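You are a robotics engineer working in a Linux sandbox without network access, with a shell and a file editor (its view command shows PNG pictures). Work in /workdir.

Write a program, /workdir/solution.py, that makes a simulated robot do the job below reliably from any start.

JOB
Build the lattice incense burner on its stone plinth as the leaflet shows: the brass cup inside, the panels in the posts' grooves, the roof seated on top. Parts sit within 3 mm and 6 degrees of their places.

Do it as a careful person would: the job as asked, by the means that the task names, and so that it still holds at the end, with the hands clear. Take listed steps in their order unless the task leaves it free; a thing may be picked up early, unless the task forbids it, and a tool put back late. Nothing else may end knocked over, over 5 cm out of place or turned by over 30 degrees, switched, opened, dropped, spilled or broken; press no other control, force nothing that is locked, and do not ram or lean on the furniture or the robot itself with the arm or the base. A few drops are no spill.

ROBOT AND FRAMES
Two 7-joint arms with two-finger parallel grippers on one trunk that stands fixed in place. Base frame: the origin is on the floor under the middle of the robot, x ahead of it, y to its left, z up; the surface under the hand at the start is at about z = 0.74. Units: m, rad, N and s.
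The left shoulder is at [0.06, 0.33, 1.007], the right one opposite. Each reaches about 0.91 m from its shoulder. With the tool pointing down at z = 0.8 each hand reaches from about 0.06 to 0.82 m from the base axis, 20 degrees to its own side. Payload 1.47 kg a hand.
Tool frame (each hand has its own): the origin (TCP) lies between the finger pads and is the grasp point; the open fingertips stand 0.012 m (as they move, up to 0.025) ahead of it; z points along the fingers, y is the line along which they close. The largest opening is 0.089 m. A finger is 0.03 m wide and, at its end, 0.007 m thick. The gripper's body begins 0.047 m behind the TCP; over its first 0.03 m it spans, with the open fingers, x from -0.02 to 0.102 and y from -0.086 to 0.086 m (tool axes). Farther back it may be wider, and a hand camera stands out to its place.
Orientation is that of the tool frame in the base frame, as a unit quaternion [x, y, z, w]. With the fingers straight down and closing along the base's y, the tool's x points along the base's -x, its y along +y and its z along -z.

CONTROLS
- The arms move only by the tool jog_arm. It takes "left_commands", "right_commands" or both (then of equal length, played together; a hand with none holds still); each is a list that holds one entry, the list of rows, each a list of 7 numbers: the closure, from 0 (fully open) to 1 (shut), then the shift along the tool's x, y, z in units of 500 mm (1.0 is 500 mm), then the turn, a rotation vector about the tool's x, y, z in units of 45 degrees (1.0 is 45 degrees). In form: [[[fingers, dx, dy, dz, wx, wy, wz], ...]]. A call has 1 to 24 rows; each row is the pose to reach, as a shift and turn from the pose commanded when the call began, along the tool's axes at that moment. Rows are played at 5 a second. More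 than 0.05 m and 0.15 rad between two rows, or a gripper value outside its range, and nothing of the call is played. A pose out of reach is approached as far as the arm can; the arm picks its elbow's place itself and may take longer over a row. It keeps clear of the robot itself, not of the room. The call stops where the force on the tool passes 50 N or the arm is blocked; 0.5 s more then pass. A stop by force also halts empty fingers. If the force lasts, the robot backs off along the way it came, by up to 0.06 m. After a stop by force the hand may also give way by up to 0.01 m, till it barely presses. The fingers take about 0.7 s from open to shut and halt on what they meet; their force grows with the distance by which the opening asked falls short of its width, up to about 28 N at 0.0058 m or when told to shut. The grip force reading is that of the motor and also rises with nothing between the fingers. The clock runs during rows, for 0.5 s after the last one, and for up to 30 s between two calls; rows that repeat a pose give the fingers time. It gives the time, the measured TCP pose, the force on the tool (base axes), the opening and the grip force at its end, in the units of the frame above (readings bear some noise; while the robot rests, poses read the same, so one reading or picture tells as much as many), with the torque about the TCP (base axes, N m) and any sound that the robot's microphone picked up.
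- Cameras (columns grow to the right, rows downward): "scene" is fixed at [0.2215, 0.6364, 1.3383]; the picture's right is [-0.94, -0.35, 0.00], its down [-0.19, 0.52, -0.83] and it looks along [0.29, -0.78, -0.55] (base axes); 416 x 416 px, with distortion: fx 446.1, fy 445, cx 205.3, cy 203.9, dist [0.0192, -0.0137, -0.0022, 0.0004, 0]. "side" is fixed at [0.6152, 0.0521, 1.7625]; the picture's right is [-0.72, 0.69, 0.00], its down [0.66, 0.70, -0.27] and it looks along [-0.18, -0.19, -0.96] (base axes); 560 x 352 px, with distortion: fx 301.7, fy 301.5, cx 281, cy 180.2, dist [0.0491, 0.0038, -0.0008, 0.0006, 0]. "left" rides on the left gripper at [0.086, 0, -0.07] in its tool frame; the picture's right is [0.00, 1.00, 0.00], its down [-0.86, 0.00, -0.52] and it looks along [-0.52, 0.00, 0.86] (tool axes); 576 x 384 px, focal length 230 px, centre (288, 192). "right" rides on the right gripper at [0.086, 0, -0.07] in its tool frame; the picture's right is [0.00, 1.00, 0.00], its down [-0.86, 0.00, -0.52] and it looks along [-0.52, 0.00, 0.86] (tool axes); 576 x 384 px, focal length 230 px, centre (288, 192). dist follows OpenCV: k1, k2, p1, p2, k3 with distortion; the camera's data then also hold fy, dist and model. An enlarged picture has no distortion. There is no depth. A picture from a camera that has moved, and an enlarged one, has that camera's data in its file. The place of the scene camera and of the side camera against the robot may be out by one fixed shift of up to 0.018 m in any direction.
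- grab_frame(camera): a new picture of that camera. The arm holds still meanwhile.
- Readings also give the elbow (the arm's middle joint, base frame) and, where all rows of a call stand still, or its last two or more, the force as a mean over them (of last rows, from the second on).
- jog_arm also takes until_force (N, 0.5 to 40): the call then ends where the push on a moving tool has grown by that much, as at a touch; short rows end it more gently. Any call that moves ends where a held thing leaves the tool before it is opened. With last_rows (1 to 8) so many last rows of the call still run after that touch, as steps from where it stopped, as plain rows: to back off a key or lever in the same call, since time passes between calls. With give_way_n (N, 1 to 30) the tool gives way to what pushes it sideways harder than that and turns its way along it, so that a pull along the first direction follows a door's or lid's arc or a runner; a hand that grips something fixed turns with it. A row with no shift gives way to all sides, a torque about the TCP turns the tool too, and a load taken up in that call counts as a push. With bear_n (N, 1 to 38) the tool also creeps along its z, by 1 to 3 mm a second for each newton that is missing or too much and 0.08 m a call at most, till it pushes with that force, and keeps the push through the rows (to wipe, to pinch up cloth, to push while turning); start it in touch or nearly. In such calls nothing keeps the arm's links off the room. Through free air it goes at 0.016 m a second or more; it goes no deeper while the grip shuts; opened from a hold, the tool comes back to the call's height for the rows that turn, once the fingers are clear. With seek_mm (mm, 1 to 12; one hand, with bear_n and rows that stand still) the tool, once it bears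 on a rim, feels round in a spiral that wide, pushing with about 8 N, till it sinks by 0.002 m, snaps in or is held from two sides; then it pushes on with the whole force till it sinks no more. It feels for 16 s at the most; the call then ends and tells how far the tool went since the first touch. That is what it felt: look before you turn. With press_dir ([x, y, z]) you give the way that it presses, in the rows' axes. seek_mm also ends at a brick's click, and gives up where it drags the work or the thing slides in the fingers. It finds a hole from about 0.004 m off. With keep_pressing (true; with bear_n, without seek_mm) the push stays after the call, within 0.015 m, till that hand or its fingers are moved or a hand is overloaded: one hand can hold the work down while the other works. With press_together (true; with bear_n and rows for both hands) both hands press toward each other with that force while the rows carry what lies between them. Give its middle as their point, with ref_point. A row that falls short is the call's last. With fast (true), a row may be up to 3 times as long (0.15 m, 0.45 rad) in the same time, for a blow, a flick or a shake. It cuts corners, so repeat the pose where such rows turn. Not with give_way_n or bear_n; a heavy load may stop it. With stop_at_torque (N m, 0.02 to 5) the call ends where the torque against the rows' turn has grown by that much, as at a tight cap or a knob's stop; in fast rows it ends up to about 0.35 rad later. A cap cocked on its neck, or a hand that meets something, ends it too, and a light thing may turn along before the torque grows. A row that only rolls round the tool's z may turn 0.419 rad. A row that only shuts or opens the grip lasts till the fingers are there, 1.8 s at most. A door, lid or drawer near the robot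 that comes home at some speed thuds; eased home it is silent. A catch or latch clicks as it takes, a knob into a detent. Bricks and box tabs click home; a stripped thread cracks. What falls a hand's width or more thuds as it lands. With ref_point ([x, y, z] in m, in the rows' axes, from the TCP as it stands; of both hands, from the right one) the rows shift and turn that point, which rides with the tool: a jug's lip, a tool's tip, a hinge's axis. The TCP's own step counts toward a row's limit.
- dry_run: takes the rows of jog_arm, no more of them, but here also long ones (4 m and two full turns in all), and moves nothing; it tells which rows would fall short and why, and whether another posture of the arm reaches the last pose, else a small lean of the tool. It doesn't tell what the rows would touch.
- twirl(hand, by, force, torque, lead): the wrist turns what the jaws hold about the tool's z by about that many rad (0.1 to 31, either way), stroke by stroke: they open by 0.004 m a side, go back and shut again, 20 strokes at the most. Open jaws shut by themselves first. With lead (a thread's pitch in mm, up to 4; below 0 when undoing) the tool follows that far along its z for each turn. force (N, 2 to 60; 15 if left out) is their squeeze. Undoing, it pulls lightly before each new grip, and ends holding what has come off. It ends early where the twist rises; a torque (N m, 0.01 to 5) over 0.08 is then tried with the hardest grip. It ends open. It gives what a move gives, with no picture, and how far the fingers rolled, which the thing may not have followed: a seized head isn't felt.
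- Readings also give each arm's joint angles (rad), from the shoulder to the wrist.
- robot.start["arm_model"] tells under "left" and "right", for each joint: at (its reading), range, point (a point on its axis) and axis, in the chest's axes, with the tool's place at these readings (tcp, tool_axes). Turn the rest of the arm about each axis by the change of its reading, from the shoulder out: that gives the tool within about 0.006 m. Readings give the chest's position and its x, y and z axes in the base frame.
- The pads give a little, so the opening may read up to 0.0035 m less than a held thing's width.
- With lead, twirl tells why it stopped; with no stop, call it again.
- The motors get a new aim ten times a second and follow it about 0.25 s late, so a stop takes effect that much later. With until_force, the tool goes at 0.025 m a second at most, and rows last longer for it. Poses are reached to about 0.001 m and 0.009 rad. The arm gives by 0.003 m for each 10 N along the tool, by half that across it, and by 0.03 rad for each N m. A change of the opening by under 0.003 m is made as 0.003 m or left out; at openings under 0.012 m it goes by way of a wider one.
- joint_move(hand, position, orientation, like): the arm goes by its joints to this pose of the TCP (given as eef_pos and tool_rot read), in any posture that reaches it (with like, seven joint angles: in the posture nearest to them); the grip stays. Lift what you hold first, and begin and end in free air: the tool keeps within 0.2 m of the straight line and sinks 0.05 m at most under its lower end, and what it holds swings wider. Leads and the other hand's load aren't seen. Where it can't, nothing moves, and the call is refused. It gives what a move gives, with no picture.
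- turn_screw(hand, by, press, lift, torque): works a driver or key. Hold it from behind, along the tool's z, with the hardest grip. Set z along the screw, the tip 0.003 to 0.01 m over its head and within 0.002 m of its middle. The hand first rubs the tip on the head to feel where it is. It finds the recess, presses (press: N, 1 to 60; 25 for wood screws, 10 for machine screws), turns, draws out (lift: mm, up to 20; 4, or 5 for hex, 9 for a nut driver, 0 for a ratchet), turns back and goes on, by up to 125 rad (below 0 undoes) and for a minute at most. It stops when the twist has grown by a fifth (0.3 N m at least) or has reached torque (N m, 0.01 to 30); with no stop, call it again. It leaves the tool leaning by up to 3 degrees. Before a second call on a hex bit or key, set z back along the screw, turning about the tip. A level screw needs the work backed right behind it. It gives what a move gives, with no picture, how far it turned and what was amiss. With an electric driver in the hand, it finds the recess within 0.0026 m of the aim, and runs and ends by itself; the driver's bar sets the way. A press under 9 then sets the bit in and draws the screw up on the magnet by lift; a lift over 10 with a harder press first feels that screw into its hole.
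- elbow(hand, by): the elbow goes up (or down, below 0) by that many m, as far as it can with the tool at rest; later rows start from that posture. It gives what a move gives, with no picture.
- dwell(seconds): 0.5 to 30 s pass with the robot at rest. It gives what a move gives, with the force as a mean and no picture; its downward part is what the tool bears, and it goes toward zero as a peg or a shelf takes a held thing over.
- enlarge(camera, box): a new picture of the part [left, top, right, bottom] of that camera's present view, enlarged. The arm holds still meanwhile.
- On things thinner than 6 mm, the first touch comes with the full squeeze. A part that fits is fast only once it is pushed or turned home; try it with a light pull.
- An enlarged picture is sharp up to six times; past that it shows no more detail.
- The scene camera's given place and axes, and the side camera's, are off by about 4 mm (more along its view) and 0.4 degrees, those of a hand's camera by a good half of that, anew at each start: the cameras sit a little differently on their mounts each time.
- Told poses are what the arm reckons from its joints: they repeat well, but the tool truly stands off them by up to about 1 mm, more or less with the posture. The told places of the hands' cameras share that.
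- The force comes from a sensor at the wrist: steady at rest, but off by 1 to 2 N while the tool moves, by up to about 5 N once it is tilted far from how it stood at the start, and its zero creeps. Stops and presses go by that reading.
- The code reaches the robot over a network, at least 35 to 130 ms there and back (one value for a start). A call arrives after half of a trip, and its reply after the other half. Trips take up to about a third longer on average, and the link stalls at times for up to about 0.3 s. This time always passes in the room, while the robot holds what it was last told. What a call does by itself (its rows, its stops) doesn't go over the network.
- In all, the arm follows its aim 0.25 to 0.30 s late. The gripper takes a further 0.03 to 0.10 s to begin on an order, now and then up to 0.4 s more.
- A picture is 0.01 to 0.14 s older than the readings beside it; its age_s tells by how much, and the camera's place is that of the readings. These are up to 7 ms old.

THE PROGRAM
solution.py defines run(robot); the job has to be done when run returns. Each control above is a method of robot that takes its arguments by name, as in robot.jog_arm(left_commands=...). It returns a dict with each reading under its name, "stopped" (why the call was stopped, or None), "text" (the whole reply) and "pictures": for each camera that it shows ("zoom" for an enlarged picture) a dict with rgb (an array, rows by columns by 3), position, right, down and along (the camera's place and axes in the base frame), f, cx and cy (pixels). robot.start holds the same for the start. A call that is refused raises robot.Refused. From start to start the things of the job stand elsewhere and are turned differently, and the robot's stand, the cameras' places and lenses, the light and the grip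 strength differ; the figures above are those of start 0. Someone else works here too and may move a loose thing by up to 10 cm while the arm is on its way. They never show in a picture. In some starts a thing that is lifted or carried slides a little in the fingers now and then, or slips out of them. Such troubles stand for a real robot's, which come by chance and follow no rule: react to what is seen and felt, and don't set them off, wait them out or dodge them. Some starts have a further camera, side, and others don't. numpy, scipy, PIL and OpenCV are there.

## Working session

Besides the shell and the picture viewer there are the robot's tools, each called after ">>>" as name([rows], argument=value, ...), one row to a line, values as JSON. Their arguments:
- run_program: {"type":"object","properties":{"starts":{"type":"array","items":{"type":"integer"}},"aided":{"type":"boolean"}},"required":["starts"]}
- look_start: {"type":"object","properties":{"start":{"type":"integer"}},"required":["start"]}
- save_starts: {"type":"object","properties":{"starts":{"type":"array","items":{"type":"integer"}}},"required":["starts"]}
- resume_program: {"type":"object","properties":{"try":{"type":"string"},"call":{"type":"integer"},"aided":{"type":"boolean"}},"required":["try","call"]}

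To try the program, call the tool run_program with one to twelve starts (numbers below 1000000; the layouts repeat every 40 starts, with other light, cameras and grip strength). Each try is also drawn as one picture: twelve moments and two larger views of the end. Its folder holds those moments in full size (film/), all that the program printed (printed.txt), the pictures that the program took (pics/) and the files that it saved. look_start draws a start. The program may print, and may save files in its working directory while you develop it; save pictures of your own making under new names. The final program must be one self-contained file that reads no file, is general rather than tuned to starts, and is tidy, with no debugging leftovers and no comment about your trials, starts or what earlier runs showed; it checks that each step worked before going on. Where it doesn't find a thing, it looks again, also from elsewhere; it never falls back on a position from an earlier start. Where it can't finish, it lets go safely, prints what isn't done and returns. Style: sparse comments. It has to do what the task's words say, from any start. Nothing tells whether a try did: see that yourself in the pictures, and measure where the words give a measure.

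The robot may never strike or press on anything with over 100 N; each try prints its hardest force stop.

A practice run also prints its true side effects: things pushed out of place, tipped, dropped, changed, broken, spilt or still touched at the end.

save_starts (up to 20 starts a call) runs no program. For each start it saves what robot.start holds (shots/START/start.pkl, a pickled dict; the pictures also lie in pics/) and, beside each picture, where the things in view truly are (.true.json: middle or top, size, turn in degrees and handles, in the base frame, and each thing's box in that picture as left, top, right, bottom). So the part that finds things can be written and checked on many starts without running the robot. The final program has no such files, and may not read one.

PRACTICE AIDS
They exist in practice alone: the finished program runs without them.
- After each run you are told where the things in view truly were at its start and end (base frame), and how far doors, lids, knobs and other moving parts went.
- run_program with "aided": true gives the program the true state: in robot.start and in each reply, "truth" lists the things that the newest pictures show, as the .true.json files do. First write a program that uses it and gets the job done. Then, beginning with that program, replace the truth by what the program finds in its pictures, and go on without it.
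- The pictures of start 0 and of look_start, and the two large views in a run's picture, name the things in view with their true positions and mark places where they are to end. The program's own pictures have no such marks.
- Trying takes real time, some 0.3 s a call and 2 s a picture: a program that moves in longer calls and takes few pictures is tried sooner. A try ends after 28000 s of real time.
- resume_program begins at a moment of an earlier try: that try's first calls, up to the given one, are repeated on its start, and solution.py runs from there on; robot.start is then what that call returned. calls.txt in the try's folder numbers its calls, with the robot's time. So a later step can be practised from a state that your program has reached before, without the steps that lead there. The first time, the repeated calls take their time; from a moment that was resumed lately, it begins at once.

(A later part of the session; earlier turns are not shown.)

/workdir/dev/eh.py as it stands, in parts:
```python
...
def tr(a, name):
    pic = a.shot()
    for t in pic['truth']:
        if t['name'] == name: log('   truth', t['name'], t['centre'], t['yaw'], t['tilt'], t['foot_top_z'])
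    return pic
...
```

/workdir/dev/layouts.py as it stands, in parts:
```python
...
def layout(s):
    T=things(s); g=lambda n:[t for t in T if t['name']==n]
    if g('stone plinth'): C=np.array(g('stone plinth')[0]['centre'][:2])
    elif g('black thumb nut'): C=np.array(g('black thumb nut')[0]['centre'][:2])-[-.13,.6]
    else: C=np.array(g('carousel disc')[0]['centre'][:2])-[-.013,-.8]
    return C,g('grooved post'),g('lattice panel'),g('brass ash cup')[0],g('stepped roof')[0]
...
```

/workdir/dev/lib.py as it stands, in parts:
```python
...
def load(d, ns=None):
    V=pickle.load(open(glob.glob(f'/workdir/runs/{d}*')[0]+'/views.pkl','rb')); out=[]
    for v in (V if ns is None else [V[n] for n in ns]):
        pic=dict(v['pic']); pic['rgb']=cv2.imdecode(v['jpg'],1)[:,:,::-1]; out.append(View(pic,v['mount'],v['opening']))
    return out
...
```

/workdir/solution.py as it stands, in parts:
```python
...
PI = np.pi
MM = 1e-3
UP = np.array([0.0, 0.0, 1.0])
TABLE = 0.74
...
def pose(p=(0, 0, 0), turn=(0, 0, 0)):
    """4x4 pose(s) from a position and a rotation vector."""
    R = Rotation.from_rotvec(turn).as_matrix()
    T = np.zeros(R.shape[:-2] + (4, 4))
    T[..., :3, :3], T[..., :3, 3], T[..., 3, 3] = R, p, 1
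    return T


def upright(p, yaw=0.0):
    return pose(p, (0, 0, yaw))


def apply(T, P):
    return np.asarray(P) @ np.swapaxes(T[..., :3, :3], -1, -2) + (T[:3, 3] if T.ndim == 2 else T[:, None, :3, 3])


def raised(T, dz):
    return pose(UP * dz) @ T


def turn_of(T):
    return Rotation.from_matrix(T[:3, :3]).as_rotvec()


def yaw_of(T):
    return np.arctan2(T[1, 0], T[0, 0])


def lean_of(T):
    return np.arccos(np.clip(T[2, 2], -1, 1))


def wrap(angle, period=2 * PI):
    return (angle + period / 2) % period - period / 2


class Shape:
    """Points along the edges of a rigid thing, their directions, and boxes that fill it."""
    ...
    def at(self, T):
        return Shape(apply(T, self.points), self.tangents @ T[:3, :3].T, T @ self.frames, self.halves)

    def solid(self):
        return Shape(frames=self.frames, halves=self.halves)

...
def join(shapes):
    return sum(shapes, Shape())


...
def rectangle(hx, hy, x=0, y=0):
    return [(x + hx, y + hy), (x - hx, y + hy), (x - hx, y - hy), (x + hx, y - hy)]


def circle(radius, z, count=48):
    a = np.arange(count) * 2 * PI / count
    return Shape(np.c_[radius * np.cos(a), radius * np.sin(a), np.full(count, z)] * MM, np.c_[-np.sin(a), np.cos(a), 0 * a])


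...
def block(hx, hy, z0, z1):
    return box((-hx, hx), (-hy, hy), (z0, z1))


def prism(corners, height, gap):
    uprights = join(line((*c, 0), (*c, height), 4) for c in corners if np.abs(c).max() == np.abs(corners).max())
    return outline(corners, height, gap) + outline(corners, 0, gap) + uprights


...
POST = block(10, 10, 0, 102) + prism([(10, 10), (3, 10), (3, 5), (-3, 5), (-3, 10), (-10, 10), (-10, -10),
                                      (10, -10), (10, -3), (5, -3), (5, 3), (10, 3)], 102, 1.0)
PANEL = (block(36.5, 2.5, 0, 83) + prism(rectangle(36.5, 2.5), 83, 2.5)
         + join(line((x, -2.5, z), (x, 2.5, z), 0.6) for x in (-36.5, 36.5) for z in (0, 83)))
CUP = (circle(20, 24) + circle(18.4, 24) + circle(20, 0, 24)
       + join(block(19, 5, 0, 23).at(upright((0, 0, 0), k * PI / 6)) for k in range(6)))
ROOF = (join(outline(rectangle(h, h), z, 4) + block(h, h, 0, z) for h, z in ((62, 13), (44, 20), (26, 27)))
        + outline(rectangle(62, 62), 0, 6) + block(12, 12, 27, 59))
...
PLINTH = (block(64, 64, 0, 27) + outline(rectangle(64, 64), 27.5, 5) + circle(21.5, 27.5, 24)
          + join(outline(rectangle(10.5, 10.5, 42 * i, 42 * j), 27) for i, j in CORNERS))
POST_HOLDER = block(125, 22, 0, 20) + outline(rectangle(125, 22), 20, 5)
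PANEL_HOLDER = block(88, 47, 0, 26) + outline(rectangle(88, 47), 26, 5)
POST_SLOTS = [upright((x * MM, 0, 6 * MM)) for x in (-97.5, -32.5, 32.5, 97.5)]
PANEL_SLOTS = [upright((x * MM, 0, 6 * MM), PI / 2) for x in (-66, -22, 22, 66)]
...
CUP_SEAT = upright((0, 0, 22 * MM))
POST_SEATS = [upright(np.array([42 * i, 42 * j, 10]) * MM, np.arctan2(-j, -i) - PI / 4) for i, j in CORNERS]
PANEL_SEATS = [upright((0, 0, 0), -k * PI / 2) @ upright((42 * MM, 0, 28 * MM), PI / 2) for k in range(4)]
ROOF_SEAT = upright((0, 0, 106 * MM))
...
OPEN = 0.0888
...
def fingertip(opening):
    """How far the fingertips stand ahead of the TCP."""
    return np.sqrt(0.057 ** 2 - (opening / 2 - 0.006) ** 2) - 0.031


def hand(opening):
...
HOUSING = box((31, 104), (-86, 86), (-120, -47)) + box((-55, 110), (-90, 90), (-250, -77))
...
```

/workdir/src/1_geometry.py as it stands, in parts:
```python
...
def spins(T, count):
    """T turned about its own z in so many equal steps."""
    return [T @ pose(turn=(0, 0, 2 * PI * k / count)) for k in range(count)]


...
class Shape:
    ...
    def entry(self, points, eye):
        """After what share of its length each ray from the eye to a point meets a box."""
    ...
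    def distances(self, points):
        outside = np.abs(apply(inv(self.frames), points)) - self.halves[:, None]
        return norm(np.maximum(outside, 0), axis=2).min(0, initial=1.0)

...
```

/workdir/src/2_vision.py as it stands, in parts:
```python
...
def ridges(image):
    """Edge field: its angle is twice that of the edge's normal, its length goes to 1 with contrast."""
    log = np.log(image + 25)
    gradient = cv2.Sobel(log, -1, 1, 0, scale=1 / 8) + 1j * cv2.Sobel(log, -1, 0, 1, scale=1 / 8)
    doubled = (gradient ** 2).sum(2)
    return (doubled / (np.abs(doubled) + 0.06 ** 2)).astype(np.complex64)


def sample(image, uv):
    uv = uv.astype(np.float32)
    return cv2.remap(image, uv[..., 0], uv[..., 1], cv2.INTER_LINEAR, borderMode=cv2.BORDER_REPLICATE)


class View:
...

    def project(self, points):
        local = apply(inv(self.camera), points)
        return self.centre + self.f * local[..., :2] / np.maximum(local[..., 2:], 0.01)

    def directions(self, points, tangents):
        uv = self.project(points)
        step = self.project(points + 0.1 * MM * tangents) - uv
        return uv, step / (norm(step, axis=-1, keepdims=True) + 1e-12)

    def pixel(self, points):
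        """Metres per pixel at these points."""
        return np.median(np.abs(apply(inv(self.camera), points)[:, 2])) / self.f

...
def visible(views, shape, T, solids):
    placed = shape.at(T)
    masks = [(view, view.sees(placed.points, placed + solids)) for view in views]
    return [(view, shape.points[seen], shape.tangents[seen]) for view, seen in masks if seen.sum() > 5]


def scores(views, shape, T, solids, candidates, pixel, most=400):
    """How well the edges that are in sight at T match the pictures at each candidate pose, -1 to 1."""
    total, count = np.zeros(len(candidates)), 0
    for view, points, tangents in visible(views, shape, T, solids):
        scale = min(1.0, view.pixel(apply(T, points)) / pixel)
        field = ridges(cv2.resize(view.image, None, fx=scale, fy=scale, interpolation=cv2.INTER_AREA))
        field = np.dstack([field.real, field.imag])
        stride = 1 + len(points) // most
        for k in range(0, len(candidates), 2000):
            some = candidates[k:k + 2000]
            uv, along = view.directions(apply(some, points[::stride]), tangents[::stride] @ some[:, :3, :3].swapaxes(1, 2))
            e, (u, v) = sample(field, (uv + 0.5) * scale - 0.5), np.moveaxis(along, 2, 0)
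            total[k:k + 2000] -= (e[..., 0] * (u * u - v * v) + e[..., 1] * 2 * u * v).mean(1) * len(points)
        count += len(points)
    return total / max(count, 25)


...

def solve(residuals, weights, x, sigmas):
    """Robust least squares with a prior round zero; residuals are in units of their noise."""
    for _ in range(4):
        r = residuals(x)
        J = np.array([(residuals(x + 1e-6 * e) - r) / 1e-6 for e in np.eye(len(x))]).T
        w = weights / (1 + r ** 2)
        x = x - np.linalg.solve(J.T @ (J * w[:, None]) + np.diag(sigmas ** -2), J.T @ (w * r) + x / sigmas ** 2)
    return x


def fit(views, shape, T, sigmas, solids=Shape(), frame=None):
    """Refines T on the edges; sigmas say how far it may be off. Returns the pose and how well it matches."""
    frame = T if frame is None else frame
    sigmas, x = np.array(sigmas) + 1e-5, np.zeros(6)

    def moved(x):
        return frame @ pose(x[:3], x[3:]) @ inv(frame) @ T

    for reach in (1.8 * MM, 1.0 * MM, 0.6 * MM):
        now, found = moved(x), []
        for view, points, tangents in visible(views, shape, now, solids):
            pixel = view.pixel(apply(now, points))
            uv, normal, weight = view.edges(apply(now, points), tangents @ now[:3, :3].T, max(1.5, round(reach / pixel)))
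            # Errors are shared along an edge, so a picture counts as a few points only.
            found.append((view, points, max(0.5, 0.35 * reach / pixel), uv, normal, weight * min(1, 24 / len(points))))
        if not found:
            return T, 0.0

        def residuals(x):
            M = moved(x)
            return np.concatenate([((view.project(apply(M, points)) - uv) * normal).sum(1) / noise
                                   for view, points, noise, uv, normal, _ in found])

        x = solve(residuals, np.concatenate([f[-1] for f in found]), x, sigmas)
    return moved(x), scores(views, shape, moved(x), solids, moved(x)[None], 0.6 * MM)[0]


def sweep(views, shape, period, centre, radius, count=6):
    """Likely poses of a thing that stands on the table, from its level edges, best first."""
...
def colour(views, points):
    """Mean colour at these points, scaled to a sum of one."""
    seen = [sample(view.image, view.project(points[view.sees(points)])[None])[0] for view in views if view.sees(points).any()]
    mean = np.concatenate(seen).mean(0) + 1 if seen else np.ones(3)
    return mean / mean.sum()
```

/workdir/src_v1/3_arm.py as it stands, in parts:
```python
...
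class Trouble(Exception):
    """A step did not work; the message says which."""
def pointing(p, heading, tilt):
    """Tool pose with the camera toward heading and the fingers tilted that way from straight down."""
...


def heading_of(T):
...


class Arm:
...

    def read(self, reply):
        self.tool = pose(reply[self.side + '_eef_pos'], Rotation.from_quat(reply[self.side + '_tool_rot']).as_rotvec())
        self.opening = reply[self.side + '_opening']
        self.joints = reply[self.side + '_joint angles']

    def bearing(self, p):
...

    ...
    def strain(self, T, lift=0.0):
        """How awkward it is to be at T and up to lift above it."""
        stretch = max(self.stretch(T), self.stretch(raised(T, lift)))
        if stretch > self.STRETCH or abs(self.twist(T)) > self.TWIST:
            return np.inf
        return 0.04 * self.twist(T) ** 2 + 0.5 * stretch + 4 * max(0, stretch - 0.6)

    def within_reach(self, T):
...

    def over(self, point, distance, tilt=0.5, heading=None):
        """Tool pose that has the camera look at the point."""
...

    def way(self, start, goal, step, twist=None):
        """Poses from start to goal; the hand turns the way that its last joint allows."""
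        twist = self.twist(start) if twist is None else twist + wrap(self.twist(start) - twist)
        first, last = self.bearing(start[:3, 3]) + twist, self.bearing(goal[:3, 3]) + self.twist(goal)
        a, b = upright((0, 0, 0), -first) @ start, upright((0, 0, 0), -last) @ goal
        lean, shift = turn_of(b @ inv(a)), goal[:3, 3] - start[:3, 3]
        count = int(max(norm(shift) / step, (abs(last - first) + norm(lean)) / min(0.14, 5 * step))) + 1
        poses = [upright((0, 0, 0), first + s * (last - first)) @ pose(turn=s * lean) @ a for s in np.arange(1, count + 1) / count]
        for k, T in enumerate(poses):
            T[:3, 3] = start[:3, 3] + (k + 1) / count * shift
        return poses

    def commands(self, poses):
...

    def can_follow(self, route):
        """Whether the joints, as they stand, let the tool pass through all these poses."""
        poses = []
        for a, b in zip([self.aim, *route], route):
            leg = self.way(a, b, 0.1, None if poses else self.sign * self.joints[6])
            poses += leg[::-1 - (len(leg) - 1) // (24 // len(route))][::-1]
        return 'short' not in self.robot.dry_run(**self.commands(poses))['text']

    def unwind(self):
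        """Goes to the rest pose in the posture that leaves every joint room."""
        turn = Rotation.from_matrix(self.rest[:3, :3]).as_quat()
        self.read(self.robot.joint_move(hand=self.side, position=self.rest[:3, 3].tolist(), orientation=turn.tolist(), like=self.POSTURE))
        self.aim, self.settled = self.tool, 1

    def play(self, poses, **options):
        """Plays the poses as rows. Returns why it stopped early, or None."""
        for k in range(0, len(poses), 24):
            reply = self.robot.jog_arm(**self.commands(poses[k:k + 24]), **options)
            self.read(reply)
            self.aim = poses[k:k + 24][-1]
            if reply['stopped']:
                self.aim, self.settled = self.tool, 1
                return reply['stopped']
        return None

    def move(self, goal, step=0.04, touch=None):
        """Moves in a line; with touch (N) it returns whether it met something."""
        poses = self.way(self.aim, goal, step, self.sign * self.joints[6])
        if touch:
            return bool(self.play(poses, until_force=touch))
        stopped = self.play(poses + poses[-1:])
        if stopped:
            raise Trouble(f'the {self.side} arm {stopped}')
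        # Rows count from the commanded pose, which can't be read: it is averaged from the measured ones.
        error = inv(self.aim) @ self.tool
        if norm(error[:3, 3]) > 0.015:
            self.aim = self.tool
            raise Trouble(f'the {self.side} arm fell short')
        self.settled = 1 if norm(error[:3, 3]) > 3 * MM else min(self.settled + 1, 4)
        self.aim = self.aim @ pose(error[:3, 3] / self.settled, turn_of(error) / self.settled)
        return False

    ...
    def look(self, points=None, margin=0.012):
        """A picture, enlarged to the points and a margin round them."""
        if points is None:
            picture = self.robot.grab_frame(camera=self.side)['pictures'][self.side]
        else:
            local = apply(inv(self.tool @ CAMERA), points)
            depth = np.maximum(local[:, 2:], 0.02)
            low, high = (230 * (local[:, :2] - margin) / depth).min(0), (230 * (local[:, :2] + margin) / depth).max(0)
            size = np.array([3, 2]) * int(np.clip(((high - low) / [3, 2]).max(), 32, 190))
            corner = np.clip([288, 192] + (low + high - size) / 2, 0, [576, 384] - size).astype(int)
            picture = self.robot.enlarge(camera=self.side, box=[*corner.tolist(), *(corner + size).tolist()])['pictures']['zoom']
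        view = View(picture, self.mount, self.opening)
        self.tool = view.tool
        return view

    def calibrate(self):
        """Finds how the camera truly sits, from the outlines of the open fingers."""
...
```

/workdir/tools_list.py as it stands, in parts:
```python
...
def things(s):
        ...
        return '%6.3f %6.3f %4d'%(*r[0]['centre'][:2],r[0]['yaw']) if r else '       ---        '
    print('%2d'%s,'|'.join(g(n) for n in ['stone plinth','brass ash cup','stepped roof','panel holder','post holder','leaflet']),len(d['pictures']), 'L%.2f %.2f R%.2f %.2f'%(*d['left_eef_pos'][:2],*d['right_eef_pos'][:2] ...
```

View /tmp/m.png

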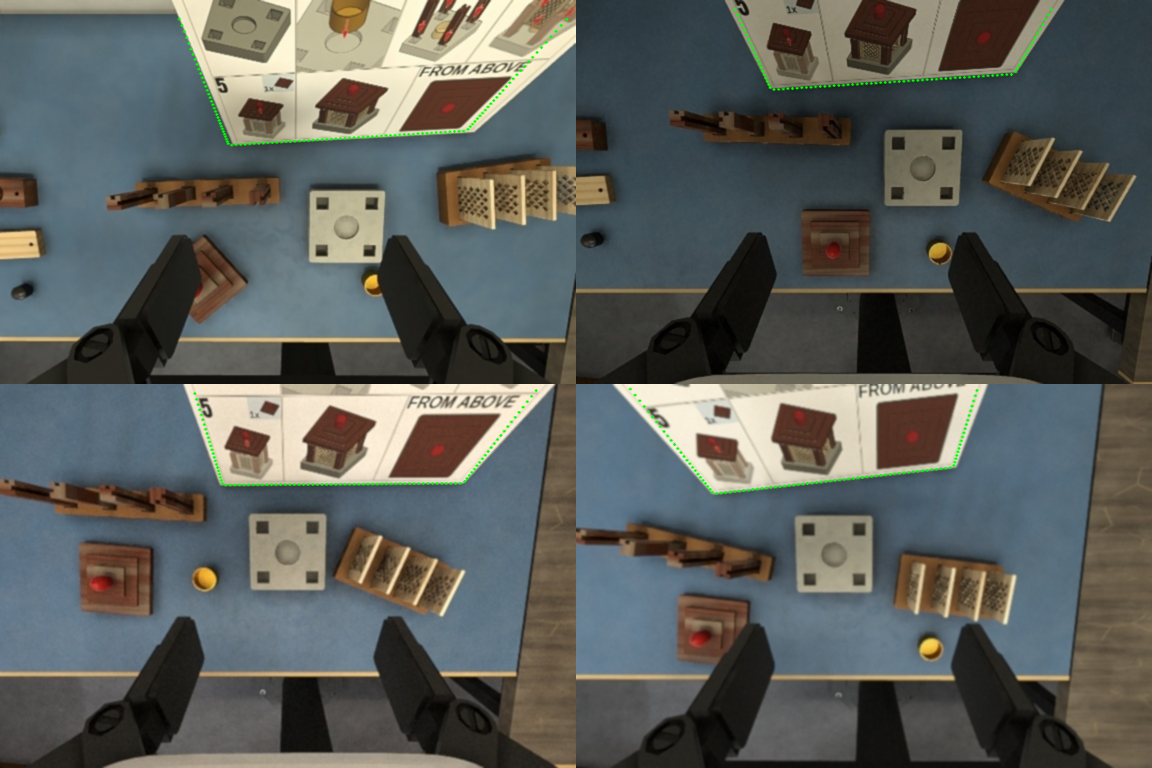

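```bash
cd /workdir; python - <<'EOF'
import tools_list, collections
print(collections.Counter(t['foot_top_z'][0] for s in range(40) for t in tools_list.things(s) if t['name'] in('stone plinth','stepped roof','brass ash cup','post holder')))
s=open('src/2_vision.py').read()
s=s.replace('''def sample(image, uv):
    uv = uv.astype(np.float32)
    return cv2.remap(image, uv[..., 0], uv[..., 1], cv2.INTER_LINEAR, borderMode=cv2.BORDER_REPLICATE)
''','''def sample(image, uv, border=cv2.BORDER_REPLICATE):
    uv = uv.astype(np.float32)
    return cv2.remap(image, uv[..., 0], uv[..., 1], cv2.INTER_LINEAR, borderMode=border)
''')
s=s.replace('''    def project(self, points):
        local = apply(inv(self.camera), points)
        return self.centre + self.f * local[..., :2] / np.maximum(local[..., 2:], 0.01)
''','''    def project(self, points):
        local = apply(inv(self.camera), points)
        return self.centre + self.f * local[..., :2] / np.maximum(local[..., 2:], 0.01)

    def depth(self, points):
        return (points - self.camera[:3, 3]) @ self.camera[:3, 2]
''')
s=s.replace("return np.median(np.abs(apply(inv(self.camera), points)[:, 2])) / self.f","return np.median(np.abs(self.depth(points))) / self.f")
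a=s.index('def scores('); b=s.index('def solve(')
s=s[:a]+'''def matcher(views, shape, T, solids, pixel, most=400):
    """A measure of poses near T: how well the edges that are in sight match the pictures, -1 to 1."""
    parts = []
    for view, points, tangents in visible(views, shape, T, solids):
        scale = min(1.0, view.pixel(apply(T, points)) / pixel)
        field = ridges(cv2.resize(view.image, None, fx=scale, fy=scale, interpolation=cv2.INTER_AREA))
        stride = 1 + len(points) // most
        parts.append((view, points[::stride], tangents[::stride], scale, np.dstack([field.real, field.imag]), len(points)))

    def measure(poses):
        total = np.zeros(len(poses))
        for view, points, tangents, scale, field, count in parts:
            uv, along = view.directions(apply(poses, points), tangents @ poses[:, :3, :3].swapaxes(1, 2))
            e, (u, v) = sample(field, (uv + 0.5) * scale - 0.5), np.moveaxis(along, 2, 0)
            total -= (e[..., 0] * (u * u - v * v) + e[..., 1] * 2 * u * v).mean(1) * count
        return total / max(sum(part[-1] for part in parts), 25)

    return lambda poses: np.concatenate([measure(poses[k:k + 2000]) for k in range(0, len(poses), 2000)])


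def levers(offsets):
    """How far points move for each unit of the three shifts and the three turns."""
    return np.array([1, 1, 1] + [np.percentile(norm(np.delete(offsets, k, 1), axis=1), 80) for k in range(3)])


def search(views, shape, T, spans, solids=Shape(), frame=None, step=1.5 * MM):
    """The best pose on a grid round T; spans are three shifts and three turns in frame's axes."""
    frame = T if frame is None else frame
    counts = np.ceil(spans * levers(apply(inv(frame) @ T, shape.points)) / step).astype(int)
    grid = np.stack(np.meshgrid(*(np.linspace(-s, s, 1 + 2 * n) for s, n in zip(spans, counts))), -1).reshape(-1, 6)
    candidates = frame @ pose(grid[:, :3], grid[:, 3:]) @ inv(frame) @ T
    return candidates[matcher(views, shape, T, solids, step * 0.6, 120)(candidates).argmax()]


'''+s[b:]
s=s.replace("return moved(x), scores(views, shape, moved(x), solids, moved(x)[None], 0.6 * MM)[0]","return moved(x), matcher(views, shape, moved(x), solids, 0.6 * MM)(moved(x)[None])[0]")
s+='''

class Colours:
    """The colours of things, learnt from pictures in which their places are known."""

    def __init__(self, views, things):
        counts = {thing.name: np.zeros((64, 64, 16)) for thing in things}
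        for view in views:
            bins, owner, _ = self.explain(view, things)
            for k, thing in enumerate(things):
                inside = ndimage.binary_erosion(owner == k)
                np.add.at(counts[thing.name], tuple(b[inside] for b in bins), 1)
        self.palettes = {name: ndimage.gaussian_filter(count / (count.sum() + 1), 1.5) for name, count in counts.items()}

    @staticmethod
    def explain(view, things):
        """For every other pixel: its colour's bins, which of the things it should show, and at what depth."""
        red, green, blue = np.moveaxis(np.log(view.image[::2, ::2] + 8), 2, 0)
        scales = (25 * (red - green + 0.9), 63), (25 * (blue - green + 1.8), 63), (4 * (red + green + blue - 6) / 3, 15)
        plane = (2 * np.dstack(np.indices(red.shape)[::-1]).reshape(-1, 2) - view.centre) / view.f
        rays = apply(view.camera, np.c_[plane, np.ones(len(plane))])
        solids = [thing.placed() for thing in things] + [view.hand]
        depths = np.array([solid.entry(rays, view.camera[:3, 3]).reshape(red.shape) for solid in solids])
        return tuple(np.clip(v, 0, top).astype(int) for v, top in scales), depths.argmin(0), np.minimum(depths.min(0), 9)

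    def clue(self, views, things, name):
        """A measure of points: how much more they look like the named thing than like what is known to be there."""
        maps = []
        for view in views:
            bins, owner, depth = self.explain(view, things)
            own = self.palettes[name][bins]
            known = np.max([self.palettes[thing.name][bins] * ndimage.binary_dilation(owner == k, iterations=2)
                            for k, thing in enumerate(things)], axis=0)
            maps.append(np.dstack([(own - known) / (own + known + 2e-5), depth]).astype(np.float32))

        def measure(points):
            total = 0
            for view, layers in zip(views, maps):
                found = sample(layers, view.project(points) / 2, cv2.BORDER_CONSTANT)
                total = total + found[..., 0] * (view.depth(points) < found[..., 1] + MM)
            return total / len(views)

        return measure


def climb(measure, poses, shape, step, rounds, random):
    """Improves each pose by ever smaller random steps; returns them best first."""
    middle = shape.middle()
    for scale in np.geomspace(step, step / 8, rounds):
        steps = random.normal(size=(48, 6)) * random.integers(0, 2, (48, 6)) * scale / levers(shape.points - middle)
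        steps[0] = 0
        candidates = poses[:, None] @ pose(middle) @ pose(steps[:, :3], steps[:, 3:]) @ pose(-middle)
        values = measure(candidates.reshape(-1, 4, 4)).reshape(len(poses), -1)
        poses = candidates[np.arange(len(poses)), values.argmax(1)]
    return poses[np.argsort(-values.max(1))]


def find_pose(views, shape, clue, spot, solids, guesses):
    """The pose of a thing that lies anyhow near the spot, how well its edges match, and how well its colour does."""
    random, middle = np.random.default_rng(0), shape.middle()
    inside = apply(shape.frames, random.uniform(-1, 1, (60 // len(shape.frames), 3)) * shape.halves[:, None]).reshape(-1, 3)

    def filled(poses):
        return clue(apply(poses, inside)).mean(1)

    def refined(T):
        edges = matcher(views, shape, T, solids, 1.2 * MM, 80)
        return climb(lambda poses: edges(poses) + filled(poses), T[None], shape, 4 * MM, 16, random)[0]

    def rating(found):
        return found[1] + found[2] + 0.05 * found[0][2, 2]

    def fitted(T):
        T, match = fit(views, shape, T, (2 * MM,) * 3 + (0.05,) * 3, solids, T @ pose(middle))
        return T, match, filled(T[None])[0]

    starts = pose(spot + random.normal(0, 0.02, (4000, 3)), Rotation.random(4000, 0).as_rotvec()) @ pose(-middle)
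    starts = climb(filled, starts[np.argsort(-filled(starts))[:24]], shape, 0.012, 20, random)
    best = max((fitted(refined(T)) for T in [*starts[:10], *guesses]), key=rating)
    alike = [best[0] @ pose(middle, turn) @ pose(-middle) for turn in np.r_[np.eye(3), -np.eye(3), 2 * np.eye(3)] * PI / 2]
    return max([best, *map(fitted, alike)], key=rating)
'''
open('src/2_vision.py','w').write(s)

s=open('src/3_arm.py').read()
s=s.replace('''    def read(self, reply):''','''    def call(self, control, **arguments):
        try:
            return getattr(self.robot, control)(**arguments)
        except self.robot.Refused as refusal:
            raise Trouble(f'{control} was refused: {refusal}') from None

    def read(self, reply):''')
s=s.replace('''        stretch = max(self.stretch(T), self.stretch(raised(T, lift)))
        if stretch > self.STRETCH or abs(self.twist(T)) > self.TWIST:
            return np.inf
        return 0.04 * self.twist(T) ** 2 + 0.5 * stretch + 4 * max(0, stretch - 0.6)
''','''        tilt, slope = np.arctan2(T[2, 0], -T[2, 2]), T[2, 1]
        if not -0.75 < tilt < 1.1 or abs(slope) > 0.75:
            return np.inf
        stretch, twist = max(self.stretch(T), self.stretch(raised(T, lift))), self.twist(T)
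        if stretch > self.STRETCH or abs(twist) > self.TWIST:
            return np.inf
        return 0.04 * twist ** 2 + 4 * max(0, stretch - 0.6) + (stretch + abs(tilt - 0.1) + tilt ** 2 + slope ** 2) / 2
''')
s=s.replace('''    def way(self, start, goal, step, twist=None):
        """Poses from start to goal; the hand turns the way that its last joint allows."""
        twist = self.twist(start) if twist is None else twist + wrap(self.twist(start) - twist)
''','''    def way(self, start, goal, step):
        """Poses from start to goal; the hand turns the way that its last joint allows."""
        twist = self.twist(start)
        if abs(twist) > self.TWIST + 0.1 and twist * self.sign * self.joints[6] < 0:
            twist -= 2 * PI * np.sign(twist)
''')
s=s.replace("leg = self.way(a, b, 0.1, None if poses else self.sign * self.joints[6])","leg = self.way(a, b, 0.1)")
s=s.replace("self.robot.dry_run(**self.commands(poses))","self.call('dry_run', **self.commands(poses))")
s=s.replace('''    def unwind(self):''','''    def wound(self):
        return self.joints[5] < 0 or abs(self.joints[4]) > 2

    def unwind(self):''')
s=s.replace("self.robot.joint_move(hand=","self.call('joint_move', hand=")
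s=s.replace("self.robot.jog_arm(**self","self.call('jog_arm', **self")
s=s.replace("poses = self.way(self.aim, goal, step, self.sign * self.joints[6])","poses = self.way(self.aim, goal, step)")
s=s.replace('''        if norm(error[:3, 3]) > 0.015:
            self.aim = self.tool
''','''        if norm(error[:3, 3]) > 0.015 or norm(turn_of(error)) > 0.1:
            self.aim, self.settled = self.tool, 1
''')
s=s.replace("self.robot.grab_frame(camera=","self.call('grab_frame', camera=").replace("self.robot.enlarge(camera=","self.call('enlarge', camera=")
open('src/3_arm.py','w').write(s)
EOF
cat > src/4_task.py <<'EOF'


# ---------------------------------------------------------------- the parts

# The tool's pose on the part, the part's width there, the opening on the way in, how much is
# against this grip, and how far short of its seat the part has to be let go.
Grip = namedtuple('Grip', 'T width gape cost short')
Plan = namedtuple('Plan', 'arm source grip goal')


def grips(sides, width, gape, spots, cost=0.0, short=0, first=0.0):
    """Grips from so many sides; a spot is the tool's tilt and the x and z of its fingertips. Lengths in mm."""
    return [Grip(side @ pointing((x * MM, 0, z * MM), 0, tilt) @ pose(-fingertip(width * MM) * UP), width * MM, gape * MM, cost, short * MM)
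            for side in spins(pose(turn=first * UP), sides) for tilt, x, z in spots]


def from_above(z):
    return [(t, 24 * np.sin(t), z + 17 * abs(np.sin(t))) for t in (-0.45, -0.3, -0.15, 0, *np.arange(0.1, 0.85, 0.07))]


def slantwise(x, *zs):
    """Spots for a part that lies flat: the pads' lowest corner reaches x past its middle plane."""
    return [(s * t, s * (x - 15.5 * abs(np.cos(t))), z - 15.5 * np.sin(t))
            for s in (-1, 1) for t in (*np.arange(0.5, 1.25, 0.1), PI / 2) for z in zs]


def all_round(*zs):
    return [(t, 6 * np.sin(t), z - 6 * np.cos(t)) for t in np.arange(-3, 3.2, 0.2) for z in zs]


class Kind:
    """A kind of part. It fits its seats in so many turns and looks the same after each of its flips.
    It must rise by lift to come free, is set in by depth, and is felt to catch at the force touch.
    Its spare grips serve only to bring it to one of its rests on the table."""

    def __init__(self, name, shape, seats, turns, lift, depth, touch, grips, spare=(), flips=(), rests=(0,), faces=4):
        self.name, self.shape, self.seats, self.turns, self.lift, self.depth = name, shape, seats, turns, lift * MM, depth * MM
        self.touch, self.grips, self.spare, self.round = touch, grips, [*grips, *spare], shape is CUP
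        self.middle = shape.middle()
        self.flips = [pose(self.middle, turn) @ pose(-self.middle) for turn in [(0, 0, 0), *flips]]
        self.rests = [[grounded(shape, T @ pose(-self.middle)) for T in spins(pose(turn=(a, 0, 0)), faces if a else 1)] for a in rests]


def grounded(shape, T):
    return raised(T, TABLE - shape.at(T).hull()[:, 2].min())


KINDS = cup, post, panel, roof = (
    Kind('cup', CUP, [CUP_SEAT], turns=12, lift=15, depth=6, touch=6, grips=grips(12, 40, 62, from_above(8)),
         spare=grips(12, 40, 56, all_round(5, 19), 0.5), rests=(0, PI / 2)),
    Kind('post', POST, POST_SEATS, turns=1, lift=22, depth=18, touch=6, grips=grips(4, 20, 42, from_above(66)),
         spare=grips(4, 20, 32, slantwise(8, 93, 77, 62), 0.5), flips=[np.array([1, 1, 0]) * PI / 2 ** 0.5], rests=(0, PI / 2)),
    Kind('panel', PANEL, PANEL_SEATS, turns=2, lift=28, depth=84, touch=3,
         grips=grips(2, 5, 24, from_above(40)) + [grip for short in (20, 30, 45)
                                                  for grip in grips(2, 73, 88.8, slantwise(1.8, 74), 2 + short / 100, short, PI / 2)],
         flips=[(PI, 0, 0)], rests=(PI / 2, 0), faces=2),
    Kind('roof', ROOF, [ROOF_SEAT], turns=4, lift=15, depth=6, touch=6, grips=grips(8, 24, 52, from_above(30))))

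RACKS = (('post holder', POST_HOLDER, post, POST_SLOTS, block(10, 10, 0, 102) + prism(rectangle(10, 10), 102, 1.5)),
         ('panel holder', PANEL_HOLDER, panel, PANEL_SLOTS, PANEL))


class Thing:
    """Something on the table. A part's base is the holder or the plinth that it stands in."""

    def __init__(self, name, shape, T, kind=None, base=None):
        self.name, self.shape, self.T, self.kind, self.base = name, shape, T, kind, base
        self.seat, self.tries = None, 0

    def placed(self):
        return self.shape.at(self.T)

    def middle(self):
        return apply(self.T, self.shape.middle())


# ---------------------------------------------------------------- the job

class Builder:
    def __init__(self, robot):
        self.arms = [Arm(robot, 'left'), Arm(robot, 'right')]
        self.table = Thing('table', TABLETOP, pose(TABLE * UP))
        self.things, self.parts, self.stations = [], [], []
        self.plinth = self.colours = self.at_first = self.area = None
        self.arm = self.part = self.grip = self.held = None

    # ---- what stands where

    def known(self, *without):
        return [t for t in self.things if t not in without and not (t is self.part and self.held is not None)]

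    def world(self, *without):
        return join(t.placed() for t in self.known(*without)).solid()

    def obstacles(self, *without):
        return self.world(*without) + TABLETOP.at(raised(self.table.T, -3 * MM))

    def members(self, base):
        return [part for part in self.parts if part.base is base]

    def loaded(self, base):
        """The base with the parts that stand in it, in its own frame."""
        return base.shape + join(part.shape.at(inv(base.T) @ part.T) for part in self.members(base))

    def shift(self, base, T):
        for part in self.members(base):
            part.T = T @ inv(base.T) @ part.T
        base.T = T

    def best_of(self, views, shape, period, centre, radius, test=lambda T: True):
        fits = []
        for T in sweep(views, shape, period, centre, radius):
            if test(T):
                T = search(views, shape, T, (3 * MM, 3 * MM, 0, 0, 0, 0.03 * (period > 0.1)))
                fits.append(fit(views, shape, T, (3 * MM, 3 * MM, 0, 0, 0, 0.05 * (period > 0.1))))
        return max(fits, key=lambda f: f[1], default=(None, 0.0))

    def find_free(self, views, kind, centre):
        """The cup or the roof, standing on the table."""
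        def coloured(T):
            red, green, blue = colour(views, apply(T, circle(*((16, 22) if kind is cup else (5, 50)), 12).points))
            return min(red, green) > 1.25 * blue if kind is cup else red > 1.8 * green

        T, match = self.best_of(views, kind.shape, 0.01 if kind.round else PI / 2, centre, 0.54, coloured)
        return T if match > 0.45 else None

    def overview(self, stations):
        views = []
        for arm, T in stations:
            self.travel(arm, T, OPEN)
            views.append(arm.look())
        return views

    def survey(self):
        views = []
        for x, ys in ((0.60, (0.44, 0.25, 0.06)), (0.46, (0.58, 0.35, 0.12))):
            stations = [(arm, pointing((x, y * arm.sign, 1.06), 0, 0.42)) for arm in self.arms for y in ys]
            views, self.stations = views + self.overview(stations), self.stations + stations
            plinth, match = self.best_of(views, PLINTH, PI / 2, (0.55, 0), 0.42)
            if match < 0.45:
                continue
            free = [self.find_free(views, kind, plinth[:3, 3]) for kind in (cup, roof)]
            racks = [self.best_of(views, holder + join(shape.at(s) for s in slots), PI, plinth[:3, 3], 0.48)
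                     for _, holder, _, slots, shape in RACKS]
            if all(T is not None for T in free) and min(match for _, match in racks) > 0.3:
                break
        else:
            raise Trouble('the kit was not found')
        self.plinth = Thing('plinth', PLINTH, upright(plinth[:3, 3], wrap(yaw_of(plinth), PI / 2)))
        self.parts = [Thing(kind.name, kind.shape, T, kind) for kind, T in zip((cup, roof), free)]
        self.things = [self.plinth]
        for (name, holder, kind, slots, _), (T, _) in zip(RACKS, racks):
            self.things.append(Thing(name, holder, T))
            self.parts += [Thing(kind.name, kind.shape, T @ slot, kind, self.things[-1]) for slot in slots]
        self.things += self.parts
        hull = self.world().hull()[:, :2]
        self.area = hull.min(0), hull.max(0)
        T = search(views, LEAFLET, pose(plinth[:3, 3] + [0.18, 0, 0]), (0.1, 0.25, 0, 0, 0, 0.2), self.world(), step=8 * MM)
        self.things.append(Thing('leaflet', LEAFLET, search(views, LEAFLET, T, (0.008, 0.012, 0, 0, 0, 0.03), self.world())))
        self.at_first = views, [Thing(t.name, t.shape, t.T) for t in (self.table, *self.things)]

    def locate(self, arm, part, turns=1):
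        """Measures a part that is about where it was last seen, in the best of so many turns."""
        views, solids, frame = [arm.look(part.placed().points)], self.world(part), pose(part.middle())
        turn, fits = 0.08 * (not part.kind.round or lean_of(part.T) > 0.3), []
        for T in spins(part.T, turns):
            T = search(views, part.shape, T, (6 * MM, 6 * MM, 0, 0, 0, turn), solids, frame, MM)
            fits.append(fit(views, part.shape, T, (3 * MM, 3 * MM, 0.2 * MM, 0.004, 0.004, turn), solids, frame))
        T, match = max(fits, key=lambda f: f[1] + 0.04 * (f is fits[0]))
        if match < 0.4:
            raise Trouble(f'the {part.name} is not where it was')
        part.T = T

    def read_grooves(self, part):
        top = apply(part.T, (0, 0, 0.102))
        arm = self.nearest(top)
        self.travel(arm, arm.over(top, 0.17), OPEN)
        self.locate(arm, part, 4)

    def measure_plinth(self, arm):
        burner = self.loaded(self.plinth)
        for tilt, distance in ((0.5, 0.26), (0.7, 0.3), (0.35, 0.3)):
            self.travel(arm, arm.over(apply(self.plinth.T, 2 * burner.middle()), distance, tilt), OPEN)
            if not arm.calibrated:
                arm.calibrate()
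            views, solids = [arm.look(burner.at(self.plinth.T).points)], self.world(self.plinth, *self.members(self.plinth))
            T = search(views, burner, self.plinth.T, (6 * MM, 6 * MM, 0, 0, 0, 0.04), solids)
            T, match = fit(views, burner, T, (3 * MM, 3 * MM, 3 * MM, 0, 0, 0.05), solids)
            if match > 0.45:
                self.shift(self.plinth, T)
                if arm.calibrated:
                    return

    def fault(self, part):
        """How far a part is off its seat, as a share of what is allowed."""
        off, middle = inv(self.plinth.T @ part.seat) @ part.T, part.kind.middle
        turn = 0 if part.kind.round else wrap(yaw_of(off), 2 * PI / part.kind.turns)
        return max(norm(apply(off, middle) - middle) / (3 * MM), np.hypot(lean_of(off), turn) / np.radians(6))

    def check_seat(self, views, part):
        """Measures a part in its seat or anywhere above it, up to where it was last seen."""
        solids, seat = self.world(part), self.plinth.T @ part.seat
        rise = max(part.T[2, 3] - seat[2, 3], 0) + 6 * MM
        play, lean = {cup: (1.5, 0.02), post: (0.3, 0.015), panel: (0.5, 0.015), roof: (2, 0.03)}[part.kind]
        sigmas = (play * MM, play * MM, 0.4 * MM, lean, lean, 0 if part.kind.round else 0.03)
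        high = search(views, part.shape, raised(seat, rise / 2), (play * MM, play * MM, rise / 2, 0, 0, 0), solids, step=MM)
        fits = [fit(views, part.shape, T, sigmas, solids) for T in (seat, high)]
        part.T, match = fits[int(fits[1][1] > fits[0][1] + 0.08)]
        return match > 0.35 and self.fault(part) < 0.9

    def inspect(self, arm):
        """Looks at the burner, twice if in doubt; a part that sits badly counts as loose again."""
        doubted = [part for part in self.members(self.plinth) if part.kind is roof] or self.members(self.plinth)
        for tilt in (0.5, 0.8):
            self.travel(arm, arm.over(apply(self.plinth.T, (0, 0, 0.1)), 0.24, tilt), OPEN)
            views = [arm.look(self.loaded(self.plinth).at(self.plinth.T).points)]
            self.shift(self.plinth, fit(views, PLINTH, self.plinth.T, (2 * MM, 2 * MM, MM, 0, 0, 0.01), self.world(self.plinth))[0])
            views += self.side_views(arm)
            doubted = [part for part in doubted if not self.check_seat(views, part)]
            if not doubted:
                return
        for part in doubted:
            part.base = None

    # ---- looking for what has moved

    def follow(self, views, base):
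        """Finds the plinth or a holder anew, if it no longer stands where it did."""
        shape, solids = self.loaded(base), self.world(base, *self.members(base))
        _, stayed = fit(views, shape, base.T, (MM, MM, 0, 0, 0, 0.01), solids)
        turned = upright((0, 0, 0), yaw_of(base.T) - PI / 4)
        T, moved = self.best_of(views, shape.at(turned), PI / 2, base.T[:3, 3], 0.28)
        if moved > max(0.3, stayed + 0.1):
            self.shift(base, T @ turned)

    def spots(self, views, part):
        """Where the part's colour has turned up since the first look, likeliest first."""
        low, high = self.area
        axes = [np.arange(a, b, 6 * MM) for a, b in zip((*(low - 0.15), TABLE + 3 * MM), (*(high + 0.15), TABLE + 0.16))]
        grid = np.stack(np.meshgrid(*axes), -1)
        now, then = (self.colours.clue(*seen, part.name)(grid.reshape(len(grid), -1, 3)).reshape(grid.shape[:3])
                     for seen in ((views, [self.table, *self.known(part)]), self.at_first))
        heat = ndimage.gaussian_filter(np.maximum(now - ndimage.maximum_filter(np.maximum(then, 0), 3), 0), 1.5)
        for _ in range(3):
            spot = grid.reshape(-1, 3)[heat.argmax()]
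            heat[norm(grid - spot, axis=3) < 0.07] = 0
            yield spot

    def look_round(self, spot):
        """Close pictures of the spot from all the sides that the nearer hand can get to."""
        arm, views = self.nearest(spot), []
        for turn, tilt in ((0, 1.05), (-1.8, -0.1), (0, 0.5), (0, -0.1), (1.8, -0.1)):
            T = arm.over(spot, 0.32, tilt, arm.bearing(spot) + turn)
            self.make_room(arm, T)
            if self.room(T, OPEN, self.obstacles()) > 0.02 and arm.can_follow([T]):
                self.travel(arm, T, OPEN)
                views.append(arm.look([spot], 0.075))
        return views

    def seek(self, part):
        """Looks over the whole table for a part that fell or was moved."""
        for arm in self.arms:
            self.park(arm)
        self.colours = self.colours or Colours(*self.at_first)
        views = self.overview(self.stations)
        for base in self.things[:3]:
            self.follow(views, base)
        part.base, guesses = None, [part.T]
        for spot in itertools.chain(self.spots(views, part), [part.middle()]):
            close = self.look_round(spot)
            if len(close) < 2:
                continue
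            clue = self.colours.clue(close, [self.table, *self.known(part)], part.name)
            T, match, filled = find_pose(close, part.shape, clue, spot, self.world(part), guesses)
            if match > 0.35 and filled > 0.15:
                part.T = self.settled(part, T)
                return self.measure_plinth(self.nearest(self.plinth.T[:3, 3]))
        raise Trouble(f'the {part.name} was not found again')

    @staticmethod
    def settled(part, T):
        """The pose made level and put on the table where it nearly is so."""
        middle = part.kind.middle
        if part.kind.round:
            T = T @ pose(turn=np.arctan2(T[2, 1], T[2, 0]) * UP)
        axis = max(np.r_[T[:3, :3].T, -T[:3, :3].T], key=lambda a: a[2])
        if axis[2] > np.cos(0.05):
            T = pose(apply(T, middle), np.cross(axis, UP)) @ pose(-apply(T, middle)) @ T
        low = grounded(part.shape, T)
        return low if T[2, 3] - low[2, 3] < 3 * MM else T

    # ---- moving about

    def other(self, arm):
        return self.arms[arm is self.arms[0]]

    def nearest(self, point):
        return min(self.arms, key=lambda arm: norm(point - arm.shoulder))

    def room(self, T, opening, obstacles):
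        """Distance from the hand at T, and from what it holds, to the obstacles."""
        body = hand(opening) + HOUSING + (self.part.shape.at(self.held).solid() if self.held is not None else Shape())
        return body.at(T).gap(obstacles)

    def make_room(self, arm, goal):
        """Sends the other arm to rest, unless it watches from where it is not in the way."""
        other = self.other(arm)
        watching = self.plinth and norm(other.aim - self.lookout(other)) < 0.03
        apart = watching and arm.sign * (goal[1, 3] - self.plinth.T[1, 3]) > -0.06 and self.clear_of(other.aim, goal)
        if not apart and norm(other.aim - other.rest) > 0.05:
            self.go(other, other.rest)

    @staticmethod
    def clear_of(one, other):
        """Whether two hands at these poses are well apart."""
        return min(norm(apply(one, -a * UP) - apply(other, -b * UP)) for a in (0, 0.25) for b in (0, 0.25)) > 0.2

    def travel(self, arm, goal, opening=None):
        self.make_room(arm, goal)
        self.go(arm, goal, opening)

    def go(self, arm, goal, opening=None):
        """Goes to the goal over whatever is in the way."""
        obstacles, width = self.obstacles(), max(arm.opening, opening or 0)
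        wide = 0.02 if self.held is None else 0.027
        at_goal = self.room(goal, width, obstacles)
        tight = min(wide, 0.9 * self.room(arm.aim, arm.opening, obstacles), 0.9 * at_goal)
        for z in np.arange(min(arm.aim[2, 3], goal[2, 3], 1.1), 1.12, 0.01):
            route = [arm.aim] + [arm.within_reach(raised(T, max(0, z - T[2, 3]))) for T in (arm.aim, goal)] + [goal]
            if all(self.room(T, width, obstacles) > (tight if min(norm(T - arm.aim), norm(T - goal)) < 0.02 else wide)
                   for T in arm.way(route[1], route[2], 0.015)):
                break
        for a, b in zip(route, route[1:]):
            guarded = b is goal and at_goal < 0.025
            if norm(b - a) > 1e-4 and arm.move(b, 0.04 if self.held is None else 0.03, 8 if guarded else None):
                arm.move(a)
                raise Trouble(f'the {arm.side} hand met something')
            if opening:
                arm.grip(opening)

    def park(self, arm):
        """Lifts an empty hand well clear and takes it to its rest, in the roomy posture."""
        try:
            arm.move(arm.within_reach(raised(arm.aim, max(0, 1.0 - arm.aim[2, 3]))))
            self.go(arm, arm.rest, OPEN)
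        except Trouble:
            if arm.tool[2, 3] < 0.95:
                raise
        arm.unwind()

    # ---- planning

    def plans(self, part, grips, goals, depth):
        """Ways to bring the part to one of the goals that leave the hand room, easiest first, with their costs."""
        queue, rooms, around, others = [], {}, self.obstacles(), self.obstacles(part)
        for source, grip, arm in itertools.product([part.T @ flip for flip in part.kind.flips], grips, self.arms):
            taking = grip.cost + arm.strain(source @ grip.T, part.kind.lift)
            for goal in goals if taking < np.inf else ():
                cost = taking + arm.strain(raised(goal @ grip.T, grip.short), depth - grip.short + 0.006)
                if cost < np.inf:
                    queue.append((cost, len(queue), False, Plan(arm, source, grip, goal)))
        heapq.heapify(queue)
        while queue:
            cost, number, checked, plan = heapq.heappop(queue)
            _, source, grip, goal = plan
            if checked:
                yield cost, plan
                continue
            key = id(source), id(grip)
            if key not in rooms:
                rooms[key] = min(self.room(source @ grip.T @ pose(-back * UP), grip.gape, around) for back in (0, 0.03, 0.06))
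            if rooms[key] > 0.003:
                room = self.room(raised(goal @ grip.T, grip.short), grip.gape, others)
                if room > 0.001 + grip.short / 8:
                    heapq.heappush(queue, (cost + 50 * max(0, 0.01 - rooms[key]) + 20 * max(0, 0.01 - room), number, True, plan))

    def seatings(self, part, seat):
        return self.plans(part, part.kind.grips, spins(self.plinth.T @ seat, part.kind.turns), part.kind.depth)

    def places(self, part, rests):
        """Poses for the part on the emptiest patches of the table within the kit's bounds."""
        low, high = self.area
        xy = np.stack(np.meshgrid(*(np.arange(a + 0.03, b - 0.03, 0.01) for a, b in zip(low, high))), -1).reshape(-1, 2)
        free, chosen = self.world(part).distances(np.c_[xy, np.full(len(xy), TABLE + 0.01)]), []
        while len(chosen) < 8 and free.max() > norm(part.shape.at(rests[0]).hull()[:, :2], axis=1).max() + 0.015:
            chosen.append(xy[free.argmax()])
            free[norm(xy - chosen[-1], axis=1) < 0.08] = 0
        return [T @ rest for p in chosen for T in spins(pose((*p, 0)), 12) for rest in rests]

    def choose(self, kind):
        """The next part of this kind and its seat, so that all of them can be reached; a part once tried comes first."""
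        parts = [part for part in self.parts if part.kind is kind and part.base is not self.plinth]
        seats = [seat for seat in kind.seats if not any(part.seat is seat for part in self.members(self.plinth))]
        for part in parts:
            for seat in seats:
                if norm(part.middle() - apply(self.plinth.T @ seat, kind.middle)) < 0.015:
                    return part, seat
        costs = [[next(self.seatings(part, seat), [9])[0] for part in parts] for seat in seats]
        order = min(itertools.permutations(range(len(parts))), key=lambda o: sum(costs[s][p] ** 2 for s, p in enumerate(o)))
        return max(((parts[p], seat) for seat, p in zip(seats, order)), key=lambda pair: pair[0].tries)

    def first_feasible(self, plans, depth):
        """The first plan that an arm's joints allow, if need be after a change of its posture."""
        parked = set()
        for _, plan in itertools.islice(plans, 40):
            arm = plan.arm
            source, target = plan.source @ plan.grip.T, raised(plan.goal @ plan.grip.T, plan.grip.short)
            over_source, over_target = (arm.within_reach(raised(T, 1.0 - T[2, 3])) for T in (source, target))
            route = [over_source, source, over_source, over_target, raised(target, depth - plan.grip.short + 0.006), target]
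            self.make_room(arm, target)
            self.make_room(arm, source)
            if arm not in parked and (arm.wound() or not arm.can_follow(route)):
                parked.add(arm)
                self.park(arm)
            if arm not in parked or arm.can_follow(route):
                return plan
        return None

    # ---- picking and placing

    def take(self, part, plan):
        """Picks the part up. Returns False if it proves to face another way than was planned for."""
        arm, grip = self.arm, self.grip = plan.arm, plan.grip
        part.T = plan.source
        self.travel(arm, arm.within_reach(part.T @ grip.T @ pose(-0.06 * UP)), grip.gape)
        self.locate(arm, part, 4 if part.kind is post else 1)
        if norm(turn_of(inv(plan.source) @ part.T)) > 0.5:
            return False
        ready = part.T @ grip.T @ pose(-0.055 * UP)
        arm.move(arm.within_reach(ready))
        if arm.move(part.T @ grip.T, 0.01, touch=6):
            arm.move(arm.within_reach(ready), 0.02)
            raise Trouble(f'the fingers did not get round the {part.name}')
        self.locate(arm, part)
        arm.move(part.T @ grip.T)
        arm.grip(0)
        if abs(arm.opening - grip.width) > 3 * MM:
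            arm.grip(grip.gape)
            raise Trouble(f'the {part.name} was not gripped')
        self.part, self.held, part.base = part, self.centred(inv(arm.tool) @ part.T, inv(grip.T)), None
        arm.move(raised(arm.aim, part.kind.lift), 0.01)
        return True

    @staticmethod
    def centred(held, meant):
        """The pads centre and square a part; along them it stays as it stood."""
        pitch = turn_of(held @ inv(meant))[1]
        T = pose(turn=(0, pitch, 0)) @ meant
        T[:3, 3] = held[:3, 3] * [1, 0, 1]
        return T

    def measure_held(self, arm, views):
        """Measures the part in the fingers, in case it has slid."""
        part, tool = self.part, views[0].tool
        frame, solids = upright(tool[:3, 3], heading_of(tool)), self.world()
        roll, spin = (0.02, 0.02) if self.grip.short else {cup: (0.01, 0), roof: (0.01, 0.1)}.get(part.kind, (0.004, 0.004))
        sigmas = (2 * MM, 0.4 * MM, 2 * MM, roll, 0.03, spin)
        T, match = fit(views, part.shape, tool @ self.held, sigmas, solids, frame)
        slid = search(views, part.shape, raised(T, -0.012), (0.012, 0, 0.024, 0, 0.3, 0), solids, frame, 2 * MM)
        slid, better = fit(views, part.shape, slid, sigmas, solids, frame)
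        if better > match + 0.08:
            T, match = slid, better
        if match < 0.3 or abs(arm.opening - self.grip.width) > 3 * MM:
            raise Trouble(f'the {part.name} is no longer held well')
        self.held = inv(tool) @ T

    def fit_burner(self, views, span=0.0):
        burner = self.loaded(self.plinth)
        solids = self.part.shape.at(self.arm.tool @ self.held).solid() if self.held is not None else Shape()
        T = search(views, burner, self.plinth.T, (span, span, span, 0, 0, 0), solids)
        T, match = fit(views, burner, T, (2 * MM, 2 * MM, 0.5 * MM + span / 2, 0, 0, 0.005), solids)
        return T if match > 0.3 else None

    def lookout(self, arm):
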